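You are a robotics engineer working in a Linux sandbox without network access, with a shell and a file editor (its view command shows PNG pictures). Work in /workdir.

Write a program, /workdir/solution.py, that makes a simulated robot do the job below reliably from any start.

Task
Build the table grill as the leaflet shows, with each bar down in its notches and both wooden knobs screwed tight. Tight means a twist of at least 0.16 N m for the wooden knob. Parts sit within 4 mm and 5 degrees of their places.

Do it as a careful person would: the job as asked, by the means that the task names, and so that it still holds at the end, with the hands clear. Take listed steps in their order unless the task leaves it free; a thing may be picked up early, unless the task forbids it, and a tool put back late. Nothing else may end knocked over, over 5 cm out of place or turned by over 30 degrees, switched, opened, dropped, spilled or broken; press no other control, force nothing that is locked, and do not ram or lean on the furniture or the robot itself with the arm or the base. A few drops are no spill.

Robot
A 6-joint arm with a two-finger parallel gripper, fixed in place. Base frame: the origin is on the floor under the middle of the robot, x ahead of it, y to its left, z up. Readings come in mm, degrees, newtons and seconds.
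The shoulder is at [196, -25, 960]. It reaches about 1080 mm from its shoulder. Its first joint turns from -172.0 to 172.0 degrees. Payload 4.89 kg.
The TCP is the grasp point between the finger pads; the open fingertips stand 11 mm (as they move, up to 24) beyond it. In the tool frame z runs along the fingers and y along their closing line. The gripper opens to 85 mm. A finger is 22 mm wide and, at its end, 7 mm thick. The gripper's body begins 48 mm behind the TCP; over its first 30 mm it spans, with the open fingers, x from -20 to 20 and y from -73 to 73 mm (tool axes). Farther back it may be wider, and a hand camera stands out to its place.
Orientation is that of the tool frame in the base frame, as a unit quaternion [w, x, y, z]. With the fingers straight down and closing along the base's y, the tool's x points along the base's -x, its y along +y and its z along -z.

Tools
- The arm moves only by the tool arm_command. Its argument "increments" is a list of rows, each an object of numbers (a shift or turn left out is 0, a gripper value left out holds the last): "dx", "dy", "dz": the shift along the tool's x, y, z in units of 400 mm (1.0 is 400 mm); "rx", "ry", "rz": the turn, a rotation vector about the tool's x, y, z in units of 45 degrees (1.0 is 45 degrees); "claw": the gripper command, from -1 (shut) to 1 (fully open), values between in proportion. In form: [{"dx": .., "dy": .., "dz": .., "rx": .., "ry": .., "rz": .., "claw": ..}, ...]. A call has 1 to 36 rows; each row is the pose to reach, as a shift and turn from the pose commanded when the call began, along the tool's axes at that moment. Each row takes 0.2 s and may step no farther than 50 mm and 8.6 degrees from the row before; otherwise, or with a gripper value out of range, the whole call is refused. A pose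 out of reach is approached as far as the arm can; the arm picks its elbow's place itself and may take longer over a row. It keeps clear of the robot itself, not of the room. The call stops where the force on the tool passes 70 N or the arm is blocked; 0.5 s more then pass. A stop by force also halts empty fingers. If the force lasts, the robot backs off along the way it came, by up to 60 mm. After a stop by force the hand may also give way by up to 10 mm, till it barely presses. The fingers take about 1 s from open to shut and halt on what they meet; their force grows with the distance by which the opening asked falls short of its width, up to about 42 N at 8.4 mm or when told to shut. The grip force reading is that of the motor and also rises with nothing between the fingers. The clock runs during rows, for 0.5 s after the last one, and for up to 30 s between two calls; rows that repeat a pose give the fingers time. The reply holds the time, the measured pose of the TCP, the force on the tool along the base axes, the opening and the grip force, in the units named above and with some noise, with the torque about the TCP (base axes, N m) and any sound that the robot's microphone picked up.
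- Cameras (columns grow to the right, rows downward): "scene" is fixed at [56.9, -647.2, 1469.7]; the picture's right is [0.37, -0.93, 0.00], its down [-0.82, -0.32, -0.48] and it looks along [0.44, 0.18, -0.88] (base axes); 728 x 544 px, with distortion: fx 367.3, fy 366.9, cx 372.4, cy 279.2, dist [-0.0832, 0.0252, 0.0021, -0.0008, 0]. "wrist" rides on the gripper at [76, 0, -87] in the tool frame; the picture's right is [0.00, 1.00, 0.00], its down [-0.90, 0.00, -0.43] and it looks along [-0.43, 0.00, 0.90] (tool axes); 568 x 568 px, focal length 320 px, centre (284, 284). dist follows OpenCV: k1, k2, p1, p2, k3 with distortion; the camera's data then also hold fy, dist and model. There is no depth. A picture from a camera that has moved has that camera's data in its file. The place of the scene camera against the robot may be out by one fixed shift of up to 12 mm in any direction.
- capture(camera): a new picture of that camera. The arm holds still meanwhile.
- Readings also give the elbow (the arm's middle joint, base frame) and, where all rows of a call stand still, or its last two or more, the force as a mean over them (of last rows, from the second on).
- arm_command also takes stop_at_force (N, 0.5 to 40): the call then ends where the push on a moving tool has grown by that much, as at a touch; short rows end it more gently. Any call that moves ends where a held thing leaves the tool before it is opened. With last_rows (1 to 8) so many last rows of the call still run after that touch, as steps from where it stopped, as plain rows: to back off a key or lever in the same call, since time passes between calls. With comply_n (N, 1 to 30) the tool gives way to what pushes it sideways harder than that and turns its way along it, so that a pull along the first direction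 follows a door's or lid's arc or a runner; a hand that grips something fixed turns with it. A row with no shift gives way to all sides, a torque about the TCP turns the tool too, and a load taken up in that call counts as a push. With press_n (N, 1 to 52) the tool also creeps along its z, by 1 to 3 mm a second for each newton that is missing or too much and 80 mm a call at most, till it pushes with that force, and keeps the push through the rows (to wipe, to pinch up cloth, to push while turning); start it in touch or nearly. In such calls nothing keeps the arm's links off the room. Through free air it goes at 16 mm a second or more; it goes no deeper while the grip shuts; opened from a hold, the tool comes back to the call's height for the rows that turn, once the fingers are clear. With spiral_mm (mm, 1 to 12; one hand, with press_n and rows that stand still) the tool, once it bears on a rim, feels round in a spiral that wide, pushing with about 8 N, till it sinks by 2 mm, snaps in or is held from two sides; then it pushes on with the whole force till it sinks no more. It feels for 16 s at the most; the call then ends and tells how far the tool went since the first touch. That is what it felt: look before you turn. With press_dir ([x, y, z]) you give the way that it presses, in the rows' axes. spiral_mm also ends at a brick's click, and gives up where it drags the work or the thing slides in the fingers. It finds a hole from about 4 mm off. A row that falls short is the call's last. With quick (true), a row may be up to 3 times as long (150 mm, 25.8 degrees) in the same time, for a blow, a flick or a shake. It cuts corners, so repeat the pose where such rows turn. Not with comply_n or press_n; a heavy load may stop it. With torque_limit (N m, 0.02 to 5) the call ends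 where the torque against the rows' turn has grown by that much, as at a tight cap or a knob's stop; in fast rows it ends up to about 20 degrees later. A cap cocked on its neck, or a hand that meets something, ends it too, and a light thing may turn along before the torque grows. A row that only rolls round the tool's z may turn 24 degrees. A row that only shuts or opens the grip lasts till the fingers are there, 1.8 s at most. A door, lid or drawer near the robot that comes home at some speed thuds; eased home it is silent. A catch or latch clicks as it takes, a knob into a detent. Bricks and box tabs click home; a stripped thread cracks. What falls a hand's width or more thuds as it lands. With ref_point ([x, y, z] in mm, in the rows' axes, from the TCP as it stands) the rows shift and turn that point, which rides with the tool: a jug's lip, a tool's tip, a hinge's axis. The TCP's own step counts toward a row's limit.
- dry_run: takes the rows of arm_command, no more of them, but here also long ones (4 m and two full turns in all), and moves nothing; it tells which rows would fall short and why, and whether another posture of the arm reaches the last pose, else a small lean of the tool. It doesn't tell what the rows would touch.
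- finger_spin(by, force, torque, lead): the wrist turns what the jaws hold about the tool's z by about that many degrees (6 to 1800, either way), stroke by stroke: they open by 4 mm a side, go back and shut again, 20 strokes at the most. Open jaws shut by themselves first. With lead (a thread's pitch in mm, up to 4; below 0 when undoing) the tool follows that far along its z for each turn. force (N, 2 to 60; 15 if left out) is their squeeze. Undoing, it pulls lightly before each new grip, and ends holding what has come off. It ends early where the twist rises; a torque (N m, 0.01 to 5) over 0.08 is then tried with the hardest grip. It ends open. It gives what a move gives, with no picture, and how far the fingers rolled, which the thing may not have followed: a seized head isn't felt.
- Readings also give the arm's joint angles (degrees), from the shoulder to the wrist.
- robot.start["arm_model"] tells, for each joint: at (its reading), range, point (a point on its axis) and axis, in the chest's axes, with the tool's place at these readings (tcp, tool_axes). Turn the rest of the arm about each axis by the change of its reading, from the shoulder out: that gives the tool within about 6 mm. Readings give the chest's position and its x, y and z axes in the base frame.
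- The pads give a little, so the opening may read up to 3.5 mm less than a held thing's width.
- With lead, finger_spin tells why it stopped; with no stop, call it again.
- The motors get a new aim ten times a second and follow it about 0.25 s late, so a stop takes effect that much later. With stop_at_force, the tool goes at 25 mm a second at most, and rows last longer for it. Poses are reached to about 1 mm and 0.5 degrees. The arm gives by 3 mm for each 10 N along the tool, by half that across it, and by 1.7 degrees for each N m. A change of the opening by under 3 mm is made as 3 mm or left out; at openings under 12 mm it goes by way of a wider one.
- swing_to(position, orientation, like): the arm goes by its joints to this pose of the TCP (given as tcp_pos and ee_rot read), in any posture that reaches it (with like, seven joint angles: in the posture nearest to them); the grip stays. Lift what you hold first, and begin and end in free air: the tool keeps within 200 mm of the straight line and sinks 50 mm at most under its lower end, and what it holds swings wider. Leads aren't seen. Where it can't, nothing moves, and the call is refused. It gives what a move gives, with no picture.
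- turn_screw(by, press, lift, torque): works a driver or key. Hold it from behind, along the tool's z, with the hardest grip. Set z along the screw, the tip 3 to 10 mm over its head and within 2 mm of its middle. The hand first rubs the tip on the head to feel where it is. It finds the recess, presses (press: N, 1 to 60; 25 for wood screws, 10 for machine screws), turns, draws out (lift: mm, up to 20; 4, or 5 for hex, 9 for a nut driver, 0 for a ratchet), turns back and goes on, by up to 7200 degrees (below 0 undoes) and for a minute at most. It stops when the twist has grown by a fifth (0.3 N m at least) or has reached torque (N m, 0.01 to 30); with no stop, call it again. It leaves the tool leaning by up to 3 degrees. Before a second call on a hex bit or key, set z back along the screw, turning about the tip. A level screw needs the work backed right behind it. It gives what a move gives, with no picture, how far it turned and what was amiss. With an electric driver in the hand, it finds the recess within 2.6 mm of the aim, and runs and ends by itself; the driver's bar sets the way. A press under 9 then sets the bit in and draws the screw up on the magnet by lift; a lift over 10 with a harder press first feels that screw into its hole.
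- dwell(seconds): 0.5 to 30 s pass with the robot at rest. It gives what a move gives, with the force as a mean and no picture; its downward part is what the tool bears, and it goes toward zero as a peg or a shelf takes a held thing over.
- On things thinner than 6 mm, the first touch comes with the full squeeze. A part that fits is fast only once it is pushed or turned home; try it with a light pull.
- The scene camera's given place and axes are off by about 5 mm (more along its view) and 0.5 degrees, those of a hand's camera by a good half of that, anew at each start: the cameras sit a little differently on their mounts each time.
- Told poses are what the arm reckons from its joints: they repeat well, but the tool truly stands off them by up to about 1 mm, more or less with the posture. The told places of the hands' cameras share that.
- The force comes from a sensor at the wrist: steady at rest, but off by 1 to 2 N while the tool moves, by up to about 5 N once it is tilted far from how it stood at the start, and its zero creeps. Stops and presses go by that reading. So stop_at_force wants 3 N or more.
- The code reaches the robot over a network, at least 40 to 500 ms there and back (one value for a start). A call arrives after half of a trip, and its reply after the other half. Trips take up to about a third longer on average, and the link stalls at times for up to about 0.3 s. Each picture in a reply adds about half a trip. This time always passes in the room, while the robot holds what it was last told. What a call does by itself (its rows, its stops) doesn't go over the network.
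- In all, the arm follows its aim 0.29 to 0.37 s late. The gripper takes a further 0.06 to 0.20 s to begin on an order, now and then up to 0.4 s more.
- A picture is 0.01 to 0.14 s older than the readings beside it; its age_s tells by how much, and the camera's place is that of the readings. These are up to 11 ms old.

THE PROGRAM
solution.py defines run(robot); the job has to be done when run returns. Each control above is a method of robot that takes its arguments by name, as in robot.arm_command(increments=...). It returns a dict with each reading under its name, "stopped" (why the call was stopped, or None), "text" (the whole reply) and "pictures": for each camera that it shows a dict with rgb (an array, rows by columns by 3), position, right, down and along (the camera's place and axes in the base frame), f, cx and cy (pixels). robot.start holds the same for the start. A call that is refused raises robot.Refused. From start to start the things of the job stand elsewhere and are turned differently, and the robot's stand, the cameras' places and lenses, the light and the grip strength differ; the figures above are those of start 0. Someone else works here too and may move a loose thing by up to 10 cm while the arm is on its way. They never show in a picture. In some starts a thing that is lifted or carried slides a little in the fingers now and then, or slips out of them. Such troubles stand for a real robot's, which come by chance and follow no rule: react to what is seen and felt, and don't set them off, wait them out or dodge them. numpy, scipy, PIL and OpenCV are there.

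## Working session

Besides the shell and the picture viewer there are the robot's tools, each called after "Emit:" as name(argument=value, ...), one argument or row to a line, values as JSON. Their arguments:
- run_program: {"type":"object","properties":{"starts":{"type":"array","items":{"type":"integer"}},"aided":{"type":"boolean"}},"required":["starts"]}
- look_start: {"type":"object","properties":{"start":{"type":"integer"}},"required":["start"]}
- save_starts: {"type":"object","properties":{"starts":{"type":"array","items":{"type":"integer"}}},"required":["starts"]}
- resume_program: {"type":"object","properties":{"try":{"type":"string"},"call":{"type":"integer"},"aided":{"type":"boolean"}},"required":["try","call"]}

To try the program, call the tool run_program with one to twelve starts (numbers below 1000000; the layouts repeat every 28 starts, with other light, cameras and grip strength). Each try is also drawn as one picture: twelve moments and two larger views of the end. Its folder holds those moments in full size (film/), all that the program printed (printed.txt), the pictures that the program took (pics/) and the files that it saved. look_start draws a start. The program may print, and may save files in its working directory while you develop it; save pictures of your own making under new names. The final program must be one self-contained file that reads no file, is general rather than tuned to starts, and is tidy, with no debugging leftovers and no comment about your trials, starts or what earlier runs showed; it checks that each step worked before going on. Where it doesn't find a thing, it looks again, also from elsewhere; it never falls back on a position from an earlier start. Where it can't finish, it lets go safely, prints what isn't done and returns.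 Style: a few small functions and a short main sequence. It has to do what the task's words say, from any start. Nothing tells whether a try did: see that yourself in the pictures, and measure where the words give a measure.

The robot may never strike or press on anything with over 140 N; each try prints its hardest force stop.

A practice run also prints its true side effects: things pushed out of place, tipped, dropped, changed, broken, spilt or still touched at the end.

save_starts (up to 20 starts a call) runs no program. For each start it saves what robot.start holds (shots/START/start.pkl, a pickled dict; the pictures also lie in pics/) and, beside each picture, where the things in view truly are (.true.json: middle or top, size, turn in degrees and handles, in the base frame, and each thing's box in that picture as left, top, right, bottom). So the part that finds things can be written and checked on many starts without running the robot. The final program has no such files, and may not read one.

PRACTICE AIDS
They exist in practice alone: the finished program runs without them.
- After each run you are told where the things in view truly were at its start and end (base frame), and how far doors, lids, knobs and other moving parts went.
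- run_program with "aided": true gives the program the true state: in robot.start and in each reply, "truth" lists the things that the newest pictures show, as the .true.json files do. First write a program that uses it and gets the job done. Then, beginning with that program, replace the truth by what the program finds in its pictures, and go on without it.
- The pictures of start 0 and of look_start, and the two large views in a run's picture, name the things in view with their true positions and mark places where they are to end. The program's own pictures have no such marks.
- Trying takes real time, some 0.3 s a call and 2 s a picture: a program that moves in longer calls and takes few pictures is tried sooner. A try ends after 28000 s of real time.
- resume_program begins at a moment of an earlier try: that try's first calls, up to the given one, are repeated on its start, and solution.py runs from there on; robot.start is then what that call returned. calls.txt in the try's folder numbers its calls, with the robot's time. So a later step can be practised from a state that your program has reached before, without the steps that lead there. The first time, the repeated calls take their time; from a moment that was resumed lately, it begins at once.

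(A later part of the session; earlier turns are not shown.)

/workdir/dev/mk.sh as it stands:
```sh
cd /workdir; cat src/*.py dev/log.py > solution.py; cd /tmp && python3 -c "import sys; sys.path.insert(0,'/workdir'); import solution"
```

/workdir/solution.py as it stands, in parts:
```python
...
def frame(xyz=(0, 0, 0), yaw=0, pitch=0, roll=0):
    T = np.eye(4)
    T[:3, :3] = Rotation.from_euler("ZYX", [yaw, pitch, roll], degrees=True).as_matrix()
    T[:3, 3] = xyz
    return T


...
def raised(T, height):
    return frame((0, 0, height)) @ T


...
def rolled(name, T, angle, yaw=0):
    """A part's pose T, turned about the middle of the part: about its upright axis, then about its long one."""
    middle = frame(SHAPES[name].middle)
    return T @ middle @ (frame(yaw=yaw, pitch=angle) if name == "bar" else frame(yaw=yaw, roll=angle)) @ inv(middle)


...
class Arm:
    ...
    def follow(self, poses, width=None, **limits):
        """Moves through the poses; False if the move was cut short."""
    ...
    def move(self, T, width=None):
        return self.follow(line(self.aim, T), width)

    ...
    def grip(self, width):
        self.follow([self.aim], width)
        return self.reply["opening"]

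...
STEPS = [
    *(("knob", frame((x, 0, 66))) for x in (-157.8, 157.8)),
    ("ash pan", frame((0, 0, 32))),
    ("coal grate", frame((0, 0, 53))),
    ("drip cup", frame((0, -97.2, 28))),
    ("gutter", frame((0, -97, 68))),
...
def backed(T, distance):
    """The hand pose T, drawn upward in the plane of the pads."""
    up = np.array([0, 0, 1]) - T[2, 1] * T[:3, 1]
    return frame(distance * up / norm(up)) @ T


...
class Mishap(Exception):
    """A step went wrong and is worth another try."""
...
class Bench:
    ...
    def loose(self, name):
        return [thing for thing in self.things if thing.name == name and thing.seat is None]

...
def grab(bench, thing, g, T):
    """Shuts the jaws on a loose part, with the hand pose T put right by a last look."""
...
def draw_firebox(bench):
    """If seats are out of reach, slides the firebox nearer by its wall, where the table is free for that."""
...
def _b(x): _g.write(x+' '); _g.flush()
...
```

```bash
cd /workdir; cat > dev/inject.py <<'E'

# ---- dev: deliberate drops.  DROPS: name -> list per take of None or (height, roll, shift towards firebox)
def _inject(DROPS, first, last=99):
    global take, get_bearings
    old, gb = take, get_bearings
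    STEPS[:] = [STEPS[i] for i in first] if isinstance(first, list) else STEPS[first:last]
    def get_bearings(b):
        gb(b); draw_firebox(b)
    def take(b, t, g, T):
        plan = DROPS.get(t.name, [])
        d = plan.pop(0) if plan and not getattr(t, 'dropped', 0) else None
        if d is None: return old(b, t, g, T)
        t.dropped = 1; arm = b.arm; h, roll, out = d; rng = np.random.default_rng(int(abs(b.box.pose[0, 3]) * 1000))
        grab(b, t, g, T); P = arm.aim @ t.grip
        side = P[:3, int(t.name != 'bar')] * (1, 1, 0)
        ref = b.loose('rack')[0].pose if t.name == 'bar' else b.box.pose
        sgn = np.sign(side @ (ref - P)[:3, 3]) * (-1 if t.name == 'bar' else 1)
        opts = [frame(side * sgn * out + (0, 0, h)) @ rolled(t.name, P, a) for a in (roll, -roll)]
        Q = max(opts, key=lambda Q: Q[:3, 2] @ side * sgn) @ inv(t.grip)
        arm.move(raised(arm.aim, max(h, 70))); arm.move(raised(Q, max(70 - h, 0))); arm.move(Q)
        arm.follow([Q, Q], g.width + 30); arm.move(backed(Q, 40)); arm.move(raised(arm.aim, 40)); arm.grip(0); _b('DROPPED')
        raise Mishap('dropped on purpose')
E
sh dev/mk.sh; cat dev/inject.py >> solution.py; echo "_inject({'gutter':[(35,60,0)],'comb':[(22,25,22)],'bar':[(0,20,65),(90,10,0)]},5,11)" >> solution.py
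```

```text
(no output)
```

Emit:
run_program(
  starts=[0,5,7,22],
  aided=true,
)

```text
start 0: the program ran to its end; ended at 689 s after 268 calls; force stops 0; side effects: none; picture: runs/036_start0/film.png
truly, at the start (base frame, mm): grill firebox middle [802.0, -349.0, 793.0], turned -122.0 degrees; ash pan middle [959.0, -25.0, 759.0], turned -107.0 degrees; coal grate middle [1116.0, -149.0, 760.0], turned 52.0 degrees; notched comb middle [638.0, -214.0, 781.0], turned -142.0 degrees; notched comb middle [662.0, -244.0, 781.0], turned -142.0 degrees; grill bar middle [654.0, -610.0, 791.0], turned -135.0 degrees; grill bar middle [627.0, -637.0, 791.0], turned -135.0 degrees; grill bar middle [601.0, -664.0, 791.0], turned -135.0 degrees; grill bar middle [574.0, -691.0, 791.0], turned -135.0 degrees; grill bar middle [547.0, -718.0, 791.0], turned -135.0 degrees; grill bar middle [520.0, -745.0, 791.0], turned -135.0 degrees; drip cup middle [506.0, -425.0, 765.0], turned -46.0 degrees; fat gutter middle [399.0, -425.0, 759.0], turned -139.0 degrees; wooden knob middle [501.0, -311.0, 766.0], turned 128.0 degrees; wooden knob middle [417.0, -604.0, 766.0], turned -41.0 degrees
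truly, at the end (base frame, mm): grill firebox middle [796.0, -351.0, 793.0], turned -123.0 degrees; ash pan middle [959.0, -25.0, 759.0], turned -107.0 degrees; coal grate middle [1116.0, -149.0, 760.0], turned 52.0 degrees; notched comb middle [858.0, -393.0, 839.0], turned 56.0 degrees; notched comb middle [774.0, -337.0, 834.0], turned 56.0 degrees; grill bar middle [868.0, -286.0, 853.0], turned -123.0 degrees; grill bar middle [847.0, -317.0, 853.0], turned -123.0 degrees; grill bar middle [825.0, -348.0, 853.0], turned -123.0 degrees; grill bar middle [573.0, -692.0, 791.0], turned -135.0 degrees; grill bar middle [546.0, -719.0, 791.0], turned -135.0 degrees; grill bar middle [519.0, -746.0, 791.0], turned -135.0 degrees; drip cup middle [506.0, -425.0, 765.0], turned -46.0 degrees; fat gutter middle [737.0, -311.0, 827.0], turned -123.0 degrees; wooden knob middle [501.0, -311.0, 766.0], turned 128.0 degrees; wooden knob middle [417.0, -604.0, 766.0], turned -41.0 degrees; comb stand middle [650.0, -229.0, 758.0], turned -142.0 degrees
Setback: dropped on purpose
Setback: the jaws missed the gutter
Setback: dropped on purpose
Setback: dropped on purpose
Setback: dropped on purpose
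The grill is built.

start 5: the program ran to its end; ended at 1779 s after 492 calls; force stops 0; side effects: none; picture: runs/036_start5/film.png
truly, at the start (base frame, mm): grill firebox middle [789.0, 195.0, 793.0], turned -91.0 degrees; ash pan middle [704.0, 575.0, 759.0], turned 78.0 degrees; coal grate middle [896.0, 568.0, 760.0], turned -75.0 degrees; notched comb middle [597.0, 247.0, 781.0], turned -77.0 degrees; notched comb middle [634.0, 255.0, 781.0], turned -77.0 degrees; grill bar middle [908.0, -69.0, 791.0], turned -93.0 degrees; grill bar middle [906.0, -107.0, 791.0], turned -93.0 degrees; grill bar middle [904.0, -145.0, 791.0], turned -93.0 degrees; grill bar middle [902.0, -183.0, 791.0], turned -93.0 degrees; grill bar middle [900.0, -221.0, 791.0], turned -93.0 degrees; grill bar middle [899.0, -259.0, 791.0], turned -93.0 degrees; drip cup middle [926.0, 99.0, 765.0], turned 86.0 degrees; fat gutter middle [629.0, -63.0, 759.0], turned -108.0 degrees; wooden knob middle [596.0, -244.0, 766.0], turned 130.0 degrees; wooden knob middle [680.0, -219.0, 766.0], turned 161.0 degrees
truly, at the end (base frame, mm): grill firebox middle [797.0, 193.0, 793.0], turned -95.0 degrees; ash pan middle [704.0, 575.0, 759.0], turned 78.0 degrees; coal grate middle [896.0, 568.0, 760.0], turned -75.0 degrees; notched comb middle [591.0, 247.0, 781.0], turned 103.0 degrees; notched comb middle [688.0, 283.0, 752.0], turned -73.0 degrees; grill bar middle [900.0, -221.0, 791.0], turned -93.0 degrees; grill bar middle [902.0, -259.0, 791.0], turned -93.0 degrees; fat gutter middle [726.0, 201.0, 827.0], turned 85.0 degrees; wooden knob middle [596.0, -244.0, 766.0], turned 130.0 degrees; comb stand middle [610.0, 250.0, 758.0], turned -77.0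 degrees
Setback: dropped on purpose
Setback: dropped on purpose
Setback: the firebox isn't where it was
Setback: the comb didn't come up
Setback: the jaws missed the comb
Not built in: comb, comb, bar, bar, bar

start 7: the program ran to its end; ended at 635 s after 184 calls; force stops 0; side effects: none; picture: runs/036_start7/film.png
truly, at the start (base frame, mm): grill firebox middle [908.0, 142.0, 793.0], turned -90.0 degrees; ash pan middle [724.0, 469.0, 759.0], turned -89.0 degrees; coal grate middle [936.0, 462.0, 760.0], turned -90.0 degrees; notched comb middle [723.0, 153.0, 781.0], turned -90.0 degrees; notched comb middle [761.0, 154.0, 781.0], turned -90.0 degrees; grill bar middle [945.0, -85.0, 791.0], turned -90.0 degrees; grill bar middle [945.0, -123.0, 791.0], turned -90.0 degrees; grill bar middle [945.0, -161.0, 791.0], turned -90.0 degrees; grill bar middle [945.0, -199.0, 791.0], turned -90.0 degrees; grill bar middle [945.0, -237.0, 791.0], turned -90.0 degrees; grill bar middle [945.0, -275.0, 791.0], turned -90.0 degrees; drip cup middle [775.0, -80.0, 765.0], turned -85.0 degrees; fat gutter middle [693.0, -169.0, 759.0], turned -90.0 degrees; wooden knob middle [772.0, -235.0, 766.0], turned -2.0 degrees; wooden knob middle [699.0, -13.0, 766.0], turned -67.0 degrees
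truly, at the end (base frame, mm): grill firebox middle [916.0, 136.0, 793.0], turned -88.0 degrees; ash pan middle [724.0, 469.0, 759.0], turned -89.0 degrees; coal grate middle [936.0, 462.0, 760.0], turned -90.0 degrees; notched comb middle [890.0, 136.0, 834.0], turned 92.0 degrees; notched comb middle [801.0, 153.0, 752.0], turned -89.0 degrees; grill bar middle [945.0, -85.0, 791.0], turned -90.0 degrees; grill bar middle [945.0, -123.0, 791.0], turned -90.0 degrees; grill bar middle [945.0, -161.0, 791.0], turned -90.0 degrees; grill bar middle [945.0, -199.0, 791.0], turned -90.0 degrees; grill bar middle [945.0, -237.0, 791.0], turned -90.0 degrees; grill bar middle [945.0, -275.0, 791.0], turned -90.0 degrees; drip cup middle [775.0, -80.0, 765.0], turned -85.0 degrees; fat gutter middle [844.0, 133.0, 827.0], turned -88.0 degrees; wooden knob middle [772.0, -235.0, 766.0], turned -2.0 degrees; wooden knob middle [699.0, -13.0, 766.0], turned -67.0 degrees; comb stand middle [741.0, 154.0, 758.0], turned -89.0 degrees
Setback: dropped on purpose
Setback: the gutter didn't come up
Setback: the gutter has moved
Setback: dropped on purpose
Setback: the firebox isn't where it was
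Setback: no comb could be found and grasped
Setback: no comb could be found and grasped
aborted

start 22: the program ran to its end; ended at 611 s after 178 calls; force stops 0; side effects: none; picture: runs/036_start22/film.png
truly, at the start (base frame, mm): grill firebox middle [854.0, 249.0, 793.0], turned -99.0 degrees; ash pan middle [649.0, 634.0, 759.0], turned 98.0 degrees; coal grate middle [910.0, 633.0, 760.0], turned 165.0 degrees; notched comb middle [604.0, 239.0, 781.0], turned -102.0 degrees; notched comb middle [641.0, 231.0, 781.0], turned -102.0 degrees; grill bar middle [806.0, 9.0, 791.0], turned -85.0 degrees; grill bar middle [809.0, -29.0, 791.0], turned -85.0 degrees; grill bar middle [813.0, -67.0, 791.0], turned -85.0 degrees; grill bar middle [816.0, -105.0, 791.0], turned -85.0 degrees; grill bar middle [819.0, -143.0, 791.0], turned -85.0 degrees; grill bar middle [822.0, -181.0, 791.0], turned -85.0 degrees; drip cup middle [659.0, 29.0, 765.0], turned -18.0 degrees; fat gutter middle [592.0, -94.0, 759.0], turned -92.0 degrees; wooden knob middle [645.0, -49.0, 772.0], turned -88.0 degrees; wooden knob middle [874.0, -307.0, 766.0], turned 8.0 degrees; bar rack middle [814.0, -86.0, 775.0], turned -85.0 degrees
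truly, at the end (base frame, mm): grill firebox middle [851.0, 239.0, 793.0], turned -81.0 degrees; ash pan middle [649.0, 634.0, 759.0], turned 98.0 degrees; coal grate middle [910.0, 633.0, 760.0], turned 165.0 degrees; notched comb middle [604.0, 239.0, 781.0], turned -102.0 degrees; notched comb middle [641.0, 231.0, 781.0], turned -102.0 degrees; grill bar middle [812.0, 9.0, 791.0], turned -85.0 degrees; grill bar middle [815.0, -29.0, 791.0], turned -85.0 degrees; grill bar middle [821.0, -67.0, 791.0], turned -85.0 degrees; grill bar middle [836.0, -104.0, 791.0], turned -85.0 degrees; grill bar middle [826.0, -143.0, 791.0], turned -85.0 degrees; grill bar middle [830.0, -180.0, 791.0], turned -85.0 degrees; drip cup middle [659.0, 29.0, 765.0], turned -18.0 degrees; fat gutter middle [778.0, 230.0, 833.0], turned -81.0 degrees; wooden knob middle [643.0, -146.0, 772.0], turned -93.0 degrees; wooden knob middle [874.0, -307.0, 766.0], turned 8.0 degrees; comb stand middle [622.0, 235.0, 758.0], turned -102.0 degrees
Setback: dropped on purpose
Setback: the gutter isn't in its seat
Setback: the jaws missed the gutter
Setback: the gutter isn't in its seat
Setback: the hand met something above the gutter
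Setback: the gutter isn't in its seat
Setback: the jaws missed the gutter
Not built in: gutter, comb, comb, bar, bar, bar
```

```bash
cd /workdir; sed -i 's/_b(.TUM .+x)/_b("TUM"+x[4:])/; s/_true(t.name,r).replace(. .,..)/",".join(_true(t.name,r).split()).replace("[,","[").replace(",]","]")/' dev/log.py; for s in 0 7 22; do echo == $s; sed -E 's/TUM true\[[^]]*\]tilt/TUM/g' runs/036_start$s/brief.txt | cut -c1-200; done; sed -E 's/TUM true\[[^]]*\]tilt/TUM/g' runs/036_start5/brief.txt | cut -c1-200 | head -20
```

```text
== 0
SURVEY 
28 gutter: DROPPED !!43 dropped on purpose 
43 gutter: TUM0/82 DETOUR COST100 !!55 the jaws missed the gutter 
55 gutter: TUM0/3 T(3,0,0;1) z67.5 
80 comb: DROPPED !!95 dropped on purpose 
95 comb: TUM0/1 SP[-5.2,-2.1,-0.7] z57.4 
119 comb: SP[0.7,0.5,-4.0] z63.7 
139 bar: z33.0 HOP 
150 bar: DROPPED !!165 dropped on purpose 
165 bar: TUM0/3 SLID61/86(1,-1,-2,0,0,0) z102.1 
188 bar: z32.0 HOP 
199 bar: DROPPED !!214 dropped on purpose 
214 bar: TUM50/52 z101.9 
237 bar: z32.3 HOP 
248 bar: z101.8 
END 268 t689 cpu225
 
== 7
SURVEY DRAG 
39 gutter: [52 out of reach, approached as far as the arm can: row 1 (row 1] DROPPED !!54 dropped on purpose 
54 gutter: TUM0/1 [67 in row 6: the held thing left the too 685,-171,887] !!67 the gutter didn't come up 
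67 gutter: TUM0/2 !!77 the gutter has moved 
77 gutter: TUM0/1 TUM0/2 T(2,-2,-1;-0) z67.2 
106 comb: DROPPED !!121 dropped on purpose 
121 comb: TUM90/91 DETOUR SLID73/81(-2,-1,-4,0,1,0) !!147 the firebox isn't where it was 
147 comb: SETDOWN z6.8 TUM0/1 SP[-1.1,1.7,-4.2] z58.6 
178 comb: DETOUR !!181 no comb could be found and grasped 
181 comb: DETOUR !!184 no comb could be found and grasped ABORT 
END 184 t634 cpu250
 
== 22
SURVEY DRAG 
39 gutter: DROPPED !!54 dropped on purpose 
54 gutter: TUM0/1 SLID71/84(-1,-1,3,0,0,0) z70.4 !!81 the gutter isn't in its seat V73/83(-1,1,6,2,-1,0) V68/80(-1,1,5,3,0,0) 
81 gutter: TUM3/84 DETOUR COST100 !!93 the jaws missed the gutter 
93 gutter: TUM3/3 T(1,0,3;1) SLID66/90(-2,-1,6,0,0,0) z65.7 !!123 the gutter isn't in its seat V72/85(-1,2,5,3,-1,0) V59/81(-1,2,5,3,0,0) 
123 gutter: TUM3/84 DETOUR COST100 !!134 the hand met something above the gutter 
134 gutter: TUM3/3 T(2,0,3;1) SLID62/87(-2,-1,6,0,-1,0) z66.1 !!162 the gutter isn't in its seat V75/85(-1,1,6,2,-1,0) V72/82(-1,1,5,2,0,0) 
162 gutter: TUM3/88 DETOUR COST100 !!175 the jaws missed the gutter 
END 178 t610 cpu319
 
SURVEY 
28 gutter: DROPPED !!43 dropped on purpose 
43 gutter: TUM0/1 SP[0.5,0.0,-5.1] z67.8 
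69 comb: DROPPED !!84 dropped on purpose 
84 comb: TUM97/98 DETOUR COST148 [97 in row 7: the held thing left the too 648,356,794] SETDOWN z56.0 
104 comb: TUM none unseen SEEK TUM none TUM0/164 TUM none unseen !!171 the firebox isn't where it was 
171 comb: SETDOWN z6.2 TUM none unseen SEEK TUM97/177 TUM none unseen TUM none TUM97/98 DETOUR COST148 [239 in row 6: the held thing left the too 645,357,795] SETDOWN z55.7 
246 comb: TUM none unseen SEEK TUM0/1 TUM97/98 DETOUR COST148 [283 in row 5: the held thing left the too 644,356,793] SETDOWN z55.8 
290 comb: TUM none unseen SEEK TUM none TUM0/1 TUM97/98 DETOUR COST148 [345 in row 6: the held thing left the too 643,356,794] SETDOWN z56.3 
352 comb: TUM none unseen SEEK TUM0/1 TUM97/98 DETOUR COST148 [389 in row 6: the held thing left the too 639,358,794] SETDOWN z55.9 
396 comb: TUM none unseen SEEK TUM0/1 TUM97/98 DETOUR COST148 [433 in row 6: the held thing left the too 637,358,795] SETDOWN z55.7 
440 comb: TUM none unseen SEEK TUM0/1 TUM97/98 DETOUR COST148 [477 in row 5: the held thing left the too 638,359,835] !!477 the comb didn't come up 
477 comb: TUM90/89 DETOUR COST148 [489 in row 1: the held thing left the too 637,367,777] !!489 the jaws missed the comb 
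END 492 t1779 cpu739
 
```

```bash
cd /workdir && wc -l src/*.py && cat src/a_geom.py src/b_models.py
```

```text
   57 src/a_geom.py
  170 src/b_models.py
  103 src/c_arm.py
  214 src/d_vision.py
  175 src/e_plan.py
  284 src/f_bench.py
  352 src/g_hands.py
   32 src/z_main.py
 1387 total
"""Builds the table grill: knobs, ash pan, coal grate, drip cup, gutter, combs and bars.

Poses are 4x4 matrices in the base frame (mm). Parts are found by matching their models to the
wrist camera's pictures, and every step is checked the same way before the next one begins.
"""
from copy import copy
from functools import lru_cache
from itertools import islice, product

import cv2
import numpy as np
from numpy.linalg import inv, norm
from scipy.spatial import ConvexHull
from scipy.spatial.distance import cdist
from scipy.spatial.transform import Rotation


# ---------------------------------------------------------------- poses

def frame(xyz=(0, 0, 0), yaw=0, pitch=0, roll=0):
    T = np.eye(4)
    T[:3, :3] = Rotation.from_euler("ZYX", [yaw, pitch, roll], degrees=True).as_matrix()
    T[:3, 3] = xyz
    return T


def screw(v):
    """The pose of a shift (mm) and a rotation vector (degrees), given as six numbers."""
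    T = np.eye(4)
    T[:3, :3] = Rotation.from_rotvec(v[3:], degrees=True).as_matrix()
    T[:3, 3] = v[:3]
    return T


def unscrew(T):
    return np.r_[T[:3, 3], Rotation.from_matrix(T[:3, :3]).as_rotvec(degrees=True)]


def apply(T, points):
    return np.asarray(points, float) @ T[:3, :3].T + T[:3, 3]


def raised(T, height):
    return frame((0, 0, height)) @ T


def tool(xyz, yaw=0, tilt=0):
    """A hand pointing down, leaning about its closing line (below 0: the camera side is up)."""
    return frame(xyz, yaw, 180 - tilt)


def line(A, B, mm=45, degrees=8):
    """Evenly spaced poses from A (left out) to B."""
    v = unscrew(inv(A) @ B)
    n = int(max(norm(v[:3]) / mm, norm(v[3:]) / degrees)) + 1
    return [A @ screw(v * i / n) for i in range(1, n + 1)]


# ---------------------------------------------------------------- models

RANDOM = np.random.default_rng(0)


def block(xs, ys, zs):
    return np.array(list(product(xs, ys, zs)), float)


def plate(outline, ys):
    return np.array([(x, y, z) for x, z in outline for y in ys], float)


def rod(x, y, profile, sides=24):
    angles = np.arange(sides) * 2 * np.pi / sides
    return np.array([(x + r * np.cos(a), y + r * np.sin(a), z) for r, z in profile for a in angles])


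def pot(y, inner, outer, foot, top):
    return [rod(0, y, [(outer, foot), (outer, top)]), rod(0, y, [(inner, top - 1), (inner, top + 0.3)])]


def mirrored(axis, *solids):
    return [*solids, *(solid * np.where(np.arange(3) == axis, -1, 1) for solid in solids)]


def across(solid):
    return solid[:, [1, 0, 2]]


def tray(length, width, wall, foot, top, flare=0):
    def side(out, half):
        return np.array([(out - d - t, s * (half - d), z) for d, z in ((flare, foot), (0, top))
                         for t in (0, wall) for s in (-1, 1)])
    floor = block((flare - length, length - flare), (flare - width, width - flare), (foot, foot + wall))
    return [floor, *mirrored(0, side(length, width)), *mirrored(1, across(side(width, length)))]


class Shape:
    """A union of convex solids, with points along its edges, their directions and their two face normals."""

    def __init__(self, solids, spacing=3):
        self.solids = solids
        hulls = [ConvexHull(solid) for solid in solids]
        self.planes = [np.unique(hull.equations.round(5), axis=0) for hull in hulls]
        rows = []
        for hull in hulls:
            for i, j in ((i, j) for i, beside in enumerate(hull.neighbors) for j in beside if j > i):
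                normals = hull.equations[[i, j], :3]
                if normals[0] @ normals[1] < 0.9999:
                    a, b = hull.points[np.intersect1d(hull.simplices[i], hull.simplices[j])]
                    n = int(max(norm(b - a) / spacing, norm(b - a) > 1.4))
                    rows += [[a + (b - a) * (k + 0.5) / n, (b - a) / norm(b - a), *normals] for k in range(n)]
        rows = np.array(rows)
        for one, other in ((2, 3), (3, 2)):
            inward = rows[:, one] * (rows[:, one] * rows[:, other]).sum(1)[:, None] - rows[:, other]
            rows = rows[self.distance(rows[:, 0] + 0.2 * (rows[:, one] + inward / norm(inward, axis=1)[:, None])) > 0]
        self.points, self.along, self.normals = rows[:, 0], rows[:, 1], rows[:, 2:]
        self.rarity = ((self.along @ self.along.T) ** 8).mean(1) ** -0.5
        self.middle = (self.points.min(0) + self.points.max(0)) / 2
        faces = np.vstack([hull.points[hull.simplices] for hull in hulls])
        areas = norm(np.cross(faces[:, 1] - faces[:, 0], faces[:, 2] - faces[:, 0]), axis=1) / 2
        faces = np.repeat(faces, (areas / 150).astype(int), axis=0)
        self.skin = np.r_[self.points, (RANDOM.dirichlet([1, 1, 1], len(faces))[..., None] * faces).sum(1)]

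    def distance(self, points):
        """How far at least each point lies outside the shape."""
        return np.min([(points @ p[:, :3].T + p[:, 3]).max(1) for p in self.planes], 0)

    def hides(self, points, eye, margin=-0.15):
        hidden = np.zeros(len(points), bool)
        for p in self.planes:
            a, b = points @ p[:, :3].T + p[:, 3] - margin, p[:, :3] @ eye + p[:, 3] - margin
            cut = a / (a - b + 1e-9)
            hidden |= np.where(a > 0, np.where(b < 0, cut, 9), 0).max(1) < np.where((b > 0) & (a <= 0), cut, 1).min(1)
        return hidden

    def outline(self, eye):
        """The indices of the points on contours and creases that show from eye."""
        facing = np.einsum("ij,ikj->ik", eye - self.points, self.normals) > 0
        sharp = (self.normals[:, 0] * self.normals[:, 1]).sum(1) < 0.75
        shown = np.flatnonzero((facing[:, 0] != facing[:, 1]) | (facing[:, 0] & sharp))
        return shown[~self.hides(self.points[shown], eye)]


def firebox_solids():
    def wall(outline):
        return across(plate(outline, (115, 118)))
    end = [wall([(-70, 29), (-53, 29), (-53, 82), (-54.5, 86), (-70, 86)]),
           wall([(70, 29), (53, 29), (53, 82), (54.5, 86), (70, 86)]),
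           wall([(-47, 29), (47, 29), (47, 82), (45.5, 86), (-45.5, 86), (-47, 82)]),
           block((115, 118), (-54, -46), (29, 69)), block((115, 118), (46, 54), (29, 74.4)),
           block((102, 117), (-67, 67), (45, 53)),
           block((117, 172), (-14, 14), (63, 66)), rod(157.8, 0, [(4, 65), (4, 82)], 16),
           block((100, 117), (-111, -69), (65, 68)), block((114.4, 117), (-111, -82), (65, 78)),
           block((100, 117), (-112.3, -109.4), (65, 78)), block((100, 117), (-84, -81.5), (65, 78))]
    return [block((-118, 118), (-70, 70), (29, 32)), *mirrored(1, block((-118, 118), (67, 70), (29, 86))),
            *mirrored(0, *end), *pot(-97.2, 18.8, 21.8, 25, 37)]


def grate_solids():
    bars = [block((-113, 113), (y - 2.75, y + 2.75), (0, 3.8)) for y in np.arange(-4, 5) * 15.53]
    rails = [block(xs, (-64.9, 64.9), (0, 3.8)) for xs in ((-113, -106), (-4, 4), (106, 113))]
    return [*bars, *rails, block((-7.2, 7.2), (-19.5, 19.5), (1, 21.5))]


def comb_solids(ys):
    keel = plate([(-110, 0), (110, 0), (115, 10), (115, 12), (-115, 12), (-115, 10)], ys)
    end = plate([(107.7, 10), (126, 10), (126, 37), (114, 51), (109.5, 51), (107.7, 47)], ys)
    flanks = plate([(-19, 11), (19, 11), (19, 36), (6.3, 47), (-6.3, 47), (-19, 36)], ys)
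    top = plate([(-6.3, 47), (6.3, 47), (4.8, 51), (-4.8, 51)], ys)
    return [keel, *mirrored(0, end, flanks[flanks[:, 0] < 9] + (114, 0, 0)),
            *(solid + (x, 0, 0) for solid in (flanks, top) for x in range(-76, 77, 38))]


def bar_solids():
    return mirrored(0, plate([(0, 6), (12.2, 16.6), (10.2, 17.4), (0, 8.8)], (-95, 95)),
                    block((10.2, 12.2), (-95, 95), (16.6, 23)))


def fingertip(width):
    return np.interp(width, [0, 20, 40, 60, 85], [23.8, 24.1, 22.4, 18.7, 10.7])


@lru_cache(None)
def hand(width):
    """The hand at this opening: fingers, palm, wrist and, last, the camera."""
    tip, gap, knuckle = fingertip(width), width / 2, 66 + width / 12
    pad = plate([(gap, tip), (gap + 7, tip), (gap + 8, tip - 38), (gap, tip - 38)], (-11, 11))
    back = plate([(gap + 7, tip - 6), (gap + 13.5, tip - 6), (gap + 14.7, tip - 31), (gap + 7, tip - 31)], (-7.5, 7.5))
    joint = block((gap + 7, gap + 21), (-14, 14), (tip - 31, tip - 42))
    link = plate([(gap, tip - 38), (gap + 30, tip - 42), (knuckle, -66), (knuckle, -95), (6, -85), (6, -70)], (-18, 18))
    palm = plate([(-8, -48), (8, -48), (20, -55), (20, -80), (-20, -80), (-20, -55)], (-30, 30))
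    return Shape([*mirrored(1, across(pad), across(back), across(joint), across(link)), palm, rod(0, 0, [(38, -66), (44, -200)], 12),
                  block((-62, -30), (-15, 15), (-90, -125)), block((62, 105), (-18, 18), (-78, -125))], 6)


SHAPES = {
    "firebox": Shape(firebox_solids()),
    "knob": Shape([rod(0, 0, [(11, 0), (11, 18)]), rod(0, 0, [(11.2, 17.3), (16, 23.2), (16, 39.5), (12, 45)]),
                   rod(0, 0, [(4.6, -0.3), (4.6, 1)], 12)], 2),
    "ash pan": Shape([*tray(100, 64.5, 1.5, 0, 12, 2), block((-6, 6), (-23, 23), (1, 19))]),
    "coal grate": Shape(grate_solids(), 4),
    "drip cup": Shape(pot(0, 15.3, 18, 0, 31)),
    "gutter": Shape([*tray(113.5, 11, 2, 0, 19), rod(0, 0, [(4, 1), (4, 2.3)], 16)]),
    "comb": Shape(comb_solids((-2, 2))),
    "bar": Shape(bar_solids()),
    "leaflet": Shape([plate([(0, 0), (134, 265), (137, 265), (3, 0)], (-210, 210))], 6),
    "rack": Shape([*mirrored(1, *comb_solids((60, 68))), *mirrored(0, block((89, 101), (-61, 61), (0, 12)))]),
    "stand": Shape([block((-75, 75), (-33, 33), (0, 6)), *mirrored(1, *(block((-75, 75), ys, (5, 17)) for ys in ((9, 16.3), (21.7, 29))))]),
}


def rolled(name, T, angle, yaw=0):
    """A part's pose T, turned about the middle of the part: about its upright axis, then about its long one."""
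    middle = frame(SHAPES[name].middle)
    return T @ middle @ (frame(yaw=yaw, pitch=angle) if name == "bar" else frame(yaw=yaw, roll=angle)) @ inv(middle)


def laid(name, angle):
    """The pose of a part that lies on the plane z = 0, rolled by that angle."""
    T = rolled(name, frame(-SHAPES[name].middle), angle)
    return raised(T, -apply(T, np.vstack(SHAPES[name].solids))[:, 2].min())


def heading(name, T):
    """The compass direction of a part's long axis."""
    x, y, _ = T[:3, int(name == "bar")]
    return np.degrees(np.arctan2(y, x))
```

```bash
cd /workdir && cat src/c_arm.py src/d_vision.py
```

```text
# ---------------------------------------------------------------- arm

SHOULDER = np.array([60, 0, 960])
UPPER_ARM, FOREARM, SIDE, WRIST, TOOL = 425, 392, 134, 100, 242
FLIP = frame(pitch=180)


def bearing(T):
    return np.degrees(np.arctan2(T[1, 3], T[0, 3] - SHOULDER[0]))


def radius(T):
    return norm((T[:3, 3] - SHOULDER)[:2])


def outward(T, distance):
    """T, shifted away from the robot."""
    return frame(apply(frame(yaw=bearing(T)), (distance, 0, 0))) @ T


def links(q):
    """The frames of the forearm's start and end, of the wrist and of the TCP at joint angles q."""
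    elbow = frame(SHOULDER, q[0], q[1]) @ frame((0, 0, UPPER_ARM), pitch=q[2])
    end = elbow @ frame((0, 0, FOREARM), pitch=-q[3])
    wrist = end @ frame((WRIST, SIDE, 0), roll=90 - q[4])
    return elbow, end, wrist, wrist @ frame((0, 0, -TOOL), -q[5]) @ FLIP


def joints(T, slack=0):
    """The joint angles that reach T with the elbow up, or None if they pass their safe ranges by over slack."""
    x, y, z = T[:3, 3] - TOOL * T[:3, 2] - SHOULDER
    out = np.sqrt(max(x * x + y * y - SIDE ** 2, 1))
    turn = np.degrees(np.arctan2(y, x) - np.arctan2(SIDE, out))
    pitch, roll, spin = Rotation.from_matrix((frame(yaw=-turn) @ T @ FLIP)[:3, :3]).as_euler("YXZ", degrees=True)
    out, z = out - WRIST * np.cos(np.radians(pitch)), z + WRIST * np.sin(np.radians(pitch))
    bend = np.arccos(np.clip((out ** 2 + z ** 2 - UPPER_ARM ** 2 - FOREARM ** 2) / (2 * UPPER_ARM * FOREARM), -1, 1))
    lift = np.arctan2(out, z) - np.arctan2(FOREARM * np.sin(bend), UPPER_ARM + FOREARM * np.cos(bend))
    lift, bend = np.degrees([lift, bend])
    if min(bend - 13, 145 - bend, pitch + 90, 45 - pitch, 66 - abs(roll), 170 - abs(spin)) > -slack:
        return np.array([turn, lift, bend, lift + bend - pitch, 90 - roll, -spin])


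def drawn_in(T):
    """T, moved towards the robot until the arm is no longer stretched."""
    while joints(T, 180)[2] < 13:
        T = outward(T, -5)
    return T


def swing(A, B):
    """Poses from A to B by way of the joints, which keeps them inside their ranges."""
    start, goal = joints(A, 180), joints(B, 180)
    n = 1
    while True:
        poses = [links(q)[-1] for q in np.linspace(start, goal, n + 1)]
        if all(len(line(P, Q)) == 1 for P, Q in zip(poses, poses[1:])):
            return poses[1:]
        n += 1 + n // 8


class Arm:
    """Keeps track of the commanded pose, from which the robot counts each call's rows."""

    def __init__(self, robot):
        self.robot, self.width = robot, 85
        self.note(robot.start, 1)

    def note(self, reply, trust):
        w, x, y, z = reply["ee_rot"]
        self.reply, self.pose = reply, frame(reply["tcp_pos"])
        self.pose[:3, :3] = Rotation.from_quat([x, y, z, w]).as_matrix()
        self.aim = self.pose if trust == 1 else self.aim @ screw(trust * unscrew(inv(self.aim) @ self.pose))

    def follow(self, poses, width=None, **limits):
        """Moves through the poses; False if the move was cut short."""
        self.width = self.width if width is None else width
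        poses = [*poses, poses[-1]]
        while poses:
            steps = [unscrew(inv(self.aim) @ T) for T in poses[:36]]
            steps = steps[:next((i for i, step in enumerate(steps) if norm(step[3:]) > 170), 36)]
            rows = [dict(zip(("dx", "dy", "dz", "rx", "ry", "rz"), (step / np.repeat([400, 45], 3)).tolist()),
                         claw=self.width / 42.5 - 1) for step in steps]
            reply = self.robot.arm_command(increments=rows, **limits)
            self.aim, poses = poses[len(rows) - 1], poses[len(rows):]
            if reply["stopped"] or "out of reach" in reply["text"]:
                self.note(reply, 1)
                return False
            self.note(reply, 0 if limits or poses else 0.4)
        return True

    def move(self, T, width=None):
        return self.follow(line(self.aim, T), width)

    def feel(self, *poses, force=5):
        """Moves slowly through the poses, the last stretch more slowly still, or until the hand meets something."""
        poses = [self.aim, *poses]
        steps = [4] * (len(poses) - 2) + [1.5]
        return self.follow([T for A, B, mm in zip(poses, poses[1:], steps) for T in line(A, B, mm, 1)], stop_at_force=force)

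    def grip(self, width):
        self.follow([self.aim], width)
        return self.reply["opening"]

# ---------------------------------------------------------------- vision

CELL = 3
TINTS = {"firebox": (0.6, -0.17), "knob": (0.2, 0.25)}
GREY = (-0.17, -0.23)
LEVELS = {"firebox": 70, "knob": 25, "ash pan": 10, "coal grate": 3, "drip cup": 22, "gutter": 14, "comb": 30, "bar": 19}


def camera_pose(picture):
    T = np.eye(4)
    T[:3] = np.transpose([picture[key] for key in ("right", "down", "along", "position")])
    return screw(unscrew(T))


class View:
    """A wrist picture: where it was taken from, its log colours and its edges, the hand blanked out."""

    def __init__(self, picture, camera, mount, width):
        self.told = camera_pose(picture)
        self.tcp, self.pose, self.f = self.told @ inv(camera), self.told @ mount, picture["f"]
        self.centre = np.array([picture["cx"], picture["cy"]]) - 0.5
        self.rgb = picture["rgb"].astype(np.float32)
        self.logs = cv2.GaussianBlur(np.log(self.rgb + 25), (0, 0), 0.6)
        free = np.pad(np.ones(np.subtract(self.rgb.shape[:2], 2), np.uint8), 1)
        for solid in hand(round(width)).solids[:9]:
            cv2.fillConvexPoly(free, self.silhouette(self.tcp, solid), 0)
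        self.free = self.unknown = cv2.erode(free, np.ones((9, 9))).astype(np.float32)
        gy, gx = np.gradient(self.logs, axis=(0, 1))
        tensor = np.dstack([(gx * gx - gy * gy).sum(2), (2 * gx * gy).sum(2)])
        self.edges = tensor * (self.free / ((gx * gx + gy * gy).sum(2) + 0.04 ** 2))[..., None]

    def pixels(self, points):
        seen = apply(inv(self.pose), points)
        return seen[..., :2] / np.maximum(seen[..., 2:], 5) * self.f + self.centre

    def silhouette(self, T, solid):
        return cv2.convexHull(self.pixels(apply(T, solid)).astype(np.int32))

    def outline(self, shape, T, others):
        """The shape's edge points that this view shows, each with a second point along its edge:
        the farther off, the rarer and so the more telling that direction is."""
        eye = self.pose[:3, 3]
        shown = shape.outline(apply(inv(T), eye))
        pairs = np.stack([shape.points[shown], (shape.points + shape.along * shape.rarity[:, None])[shown]])
        pairs = pairs[:, sample(self.free, self.pixels(apply(T, pairs[:1])))[0] > 0.99]
        for other, pose in others:
            pairs = pairs[:, ~other.hides(apply(inv(pose) @ T, pairs[0]), apply(inv(pose), eye))]
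        return pairs

    def without(self, known):
        """This view less the edges of the known things, whose faces count for little."""
        view = copy(self)
        view.edges, view.unknown = self.edges.copy(), self.free.copy()
        for shape, T in known:
            shown = self.outline(shape, T, [other for other in known if other[1] is not T])[0]
            for pixel in self.pixels(apply(T, shown)).round().astype(int).tolist():
                cv2.circle(view.edges, pixel, 2, (0, 0), -1)
            for solid in shape.solids:
                cv2.fillConvexPoly(view.unknown, self.silhouette(T, solid), 0.35)
        view.unknown *= self.free
        return view


def sample(image, pixels, kind=cv2.INTER_LINEAR):
    if not pixels.size:
        return np.zeros(pixels.shape[:-1] + image.shape[2:])
    pixels = pixels.astype(np.float32)
    return cv2.remap(image, pixels[..., 0], pixels[..., 1], kind)


def support(poses, outlines, blur):
    """For each pose, how well the outlines lie on picture edges of their direction: 1 at best."""
    total, weight = np.zeros(len(poses)), 1e-9
    for view, pairs in outlines:
        pairs = pairs[:, ::len(poses) * pairs.shape[1] // 150000 + 1]
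        u = view.pixels(pairs[:, None] @ poses[:, :3, :3].transpose(0, 2, 1) + poses[:, None, :3, 3])
        width = blur * view.f / norm(poses[0, :3, 3] - view.pose[:3, 3])
        edges = sample(cv2.GaussianBlur(view.edges, (0, 0), width + 0.4), u[0])
        turn = 2 * np.arctan2(u[1, ..., 1] - u[0, ..., 1], u[1, ..., 0] - u[0, ..., 0])
        length = norm(u[1, 0] - u[0, 0], axis=1)
        total -= (edges[..., 0] * np.cos(turn) + edges[..., 1] * np.sin(turn)) @ length
        weight += length.sum()
    return total / weight


def pulls(view, points, width):
    """The nearest picture edge across each outline point: its offset, its weight and the way it pulls."""
    u = view.pixels(points)
    along = (u[1] - u[0]) / (norm(u[1] - u[0], axis=1)[:, None] + 1e-9)
    normal = along[:, ::-1] * (-1, 1)
    steps = np.arange(-2 * width - 2, 2 * width + 2.1, 0.5)
    probe = u[0][:, None] + steps[:, None] * normal[:, None]
    profile = sum(sample(view.logs, probe + k * along[:, None], cv2.INTER_CUBIC) for k in (-1.5, 0, 1.5)) / 3
    slope = norm(profile[:, 2:] - profile[:, :-2], axis=2)
    a, b, c = slope[:, :-2], slope[:, 1:-1], slope[:, 2:]
    offset = steps[2:-2] + 0.25 * (a - c) / np.minimum(a - 2 * b + c, -1e-6)
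    weight = np.where((b >= a) & (b > c), b ** 2 / (b ** 2 + 0.07 ** 2) * np.exp(-0.5 * (offset / width) ** 2), 0)
    best = np.arange(len(weight)), weight.argmax(1)
    seen = apply(inv(view.pose), points[0])
    way = np.c_[normal, -(normal * seen[:, :2]).sum(1) / seen[:, 2]] * view.f / seen[:, 2:]
    return offset[best], weight[best], way @ view.pose[:3, :3].T


def levers(points, way, axes):
    """How the pulls change as the points shift along and turn about the given axes."""
    way = way @ axes[:3, :3]
    return np.c_[way, np.radians(np.cross(apply(inv(axes), points), way))]


def snap(T, outlines, leeway, axes, widths=(2, 1.5, 1, 1, 0.8, 0.8)):
    """T, moved within the leeway (along and about axes) until the outlines lie on the edges."""
    v, prior = np.zeros(6), 8 / (np.square(leeway) + 1e-9)
    for width in widths:
        A, b, moved = np.diag(prior), -prior * v, axes @ screw(v)
        for view, pairs in outlines:
            points = apply(moved @ inv(axes) @ T, pairs)
            offset, weight, way = pulls(view, points, width)
            J = levers(points[0], way, moved)
            A, b = A + J.T @ (J * weight[:, None]), b + J.T @ (weight * offset)
        v = unscrew(screw(v) @ screw(1.4 * np.linalg.solve(A, b)))
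    return axes @ screw(v) @ inv(axes) @ T


def outlines_of(shape, T, views, others=()):
    found = [(view, view.outline(shape, T, others)) for view in views]
    return [(view, pairs) for view, pairs in found if pairs.shape[1] > 10]


def fit(shape, T, views, leeway, axes=None, others=()):
    """The pose near T that the views support best, and that support."""
    axes = frame(apply(T, shape.middle)) if axes is None else axes
    outlines, leeway = outlines_of(shape, T, views, others), np.array(leeway, float)
    if not outlines:
        return T, 0
    tries, count = np.zeros((1, 6)), 1500
    for share in (1, 0.3, 0.1):
        tries = np.r_[tries, tries[np.arange(count) % len(tries)] + RANDOM.uniform(-share, share, (count, 6)) * leeway]
        poses = np.tile(np.eye(4), (len(tries), 1, 1))
        poses[:, :3, :3], poses[:, :3, 3] = Rotation.from_rotvec(tries[:, 3:], degrees=True).as_matrix(), tries[:, :3]
        poses = axes @ poses @ inv(axes) @ T
        order = np.argsort(-support(poses, outlines, share * leeway[:3].max() / 10))
        tries, count = tries[order[:12]], 400
    results = []
    for pose in (T, poses[order[0]]):
        outlines = outlines_of(shape, pose, views, others)
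        pose = snap(pose, outlines, leeway, axes)
        results.append((pose, support(pose[None], outlines, 0)[0]))
    return max(results, key=lambda result: result[1])


def calibrate(shape, T, views):
    """Fits the shape's pose and the camera's true seat on the hand together: the support, the pose and the seat."""
    mount = np.eye(4)
    for width in (6, 5, 4, 3, 3, 2, 2, 1.5, 1.5, 1, 1, 1, 0.8, 0.8):
        A, b = np.diag([1, 1, 1, 1e9, 1e9, 1, 1, 1, 1, 50, 50, 50.0]), np.zeros(12)
        for view in views:
            view.pose = view.told @ mount
        outlines = outlines_of(shape, T, views)
        for view, pairs in outlines:
            points = apply(T, pairs)
            offset, weight, way = pulls(view, points, width)
            J = np.c_[levers(points[0], way, T), -levers(points[0], way, view.pose)]
            A, b = A + J.T @ (J * weight[:, None]), b + J.T @ (weight * offset)
        step = 1.4 * np.linalg.solve(A, b)
        T, mount = T @ screw(step[:6]), mount @ screw(step[6:])
    return support(T[None], outlines, 0)[0], T, mount


def plan_view(views, images, grid):
    """The mean of one image for each view at a grid of points."""
    total, count = 0, 1e-3
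    for view, image in zip(views, images):
        u = view.pixels(grid)
        total, count = total + sample(image * view.unknown, u), count + sample(view.free, u)
    return total / count


def likeness(name, views):
    """For each view, how much each pixel has the named thing's colour rather than the table's."""
    logs = [np.log(cv2.GaussianBlur(view.rgb, (0, 0), 0.8) + 6) for view in views]
    colours = [np.dstack([-np.diff(log), log.mean(2)]) for log in logs]
    lit = np.vstack([colour[view.free > 0][::50] for view, colour in zip(views, colours)])
    table = np.median(lit[(lit[:, 0] > 0.08) & (lit[:, 1] > lit[:, 0])], axis=0)
    result = []
    for colour in (colour - table for colour in colours):
        tint = np.float32(TINTS.get(name, GREY))
        share = colour[..., :2] @ tint / (tint @ tint)
        aside = norm(colour[..., :2] - share[..., None] * tint, axis=2) / norm(tint)
        like = np.clip(2 * share - 0.4 - 2 * np.maximum(aside - 0.35 * share, 0), 0, 1)
        dark = np.clip(-2 * colour[..., 2] - 0.8, 0, 1)
        result.append(dark if name == "comb" else like)
    return result


def sightings(name, rest, views, centre, reach):
    """Rough poses, best first, at which the thing's footprint has its colour and the rim around it has not."""
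    solids = [apply(rest, solid) for solid in SHAPES[name].solids[:3 if name == "firebox" else None]]
    x, y = np.meshgrid(*(centre[k] + np.arange(-reach, reach, CELL) for k in (0, 1)))
    plan = plan_view(views, likeness(name, views), np.dstack([x, y, np.full(x.shape, apply(rest, (0, 0, LEVELS[name]))[2])]))
    band = 8 if name == "firebox" else 3
    half = int(norm(np.vstack(solids)[:, :2], axis=1).max() / CELL) + 2 * band + 4
    yaws, scores = np.arange(0, 360 if name == "knob" else 180, 4 if half > 30 else 20), []
    for yaw in yaws:
        foot = np.zeros((2 * half + 1,) * 2, np.uint8)
        for solid in solids:
            corners = (apply(frame(yaw=yaw), solid)[:, :2] / CELL + half) * 16
            cv2.fillConvexPoly(foot, cv2.convexHull(corners.astype(np.int32)), 1, shift=4)
        foot = cv2.dilate(foot, np.ones((3, 3)), iterations=3 * (name == "comb"))
        rim = cv2.dilate(foot, np.ones((3, 3)), iterations=band) - foot
        scores.append(cv2.filter2D(plan, -1, foot / foot.sum() - rim / rim.sum()))
    best, turn = np.max(scores, 0), np.argmax(scores, 0)
    peaks = sorted(zip(*np.nonzero((best == cv2.dilate(best, np.ones((9, 9)))) & (best > 0.1))), key=lambda at: -best[at])
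    return [(frame((x[at], y[at], 0), yaws[turn[at]]) @ rest, best[at]) for at in peaks]
```

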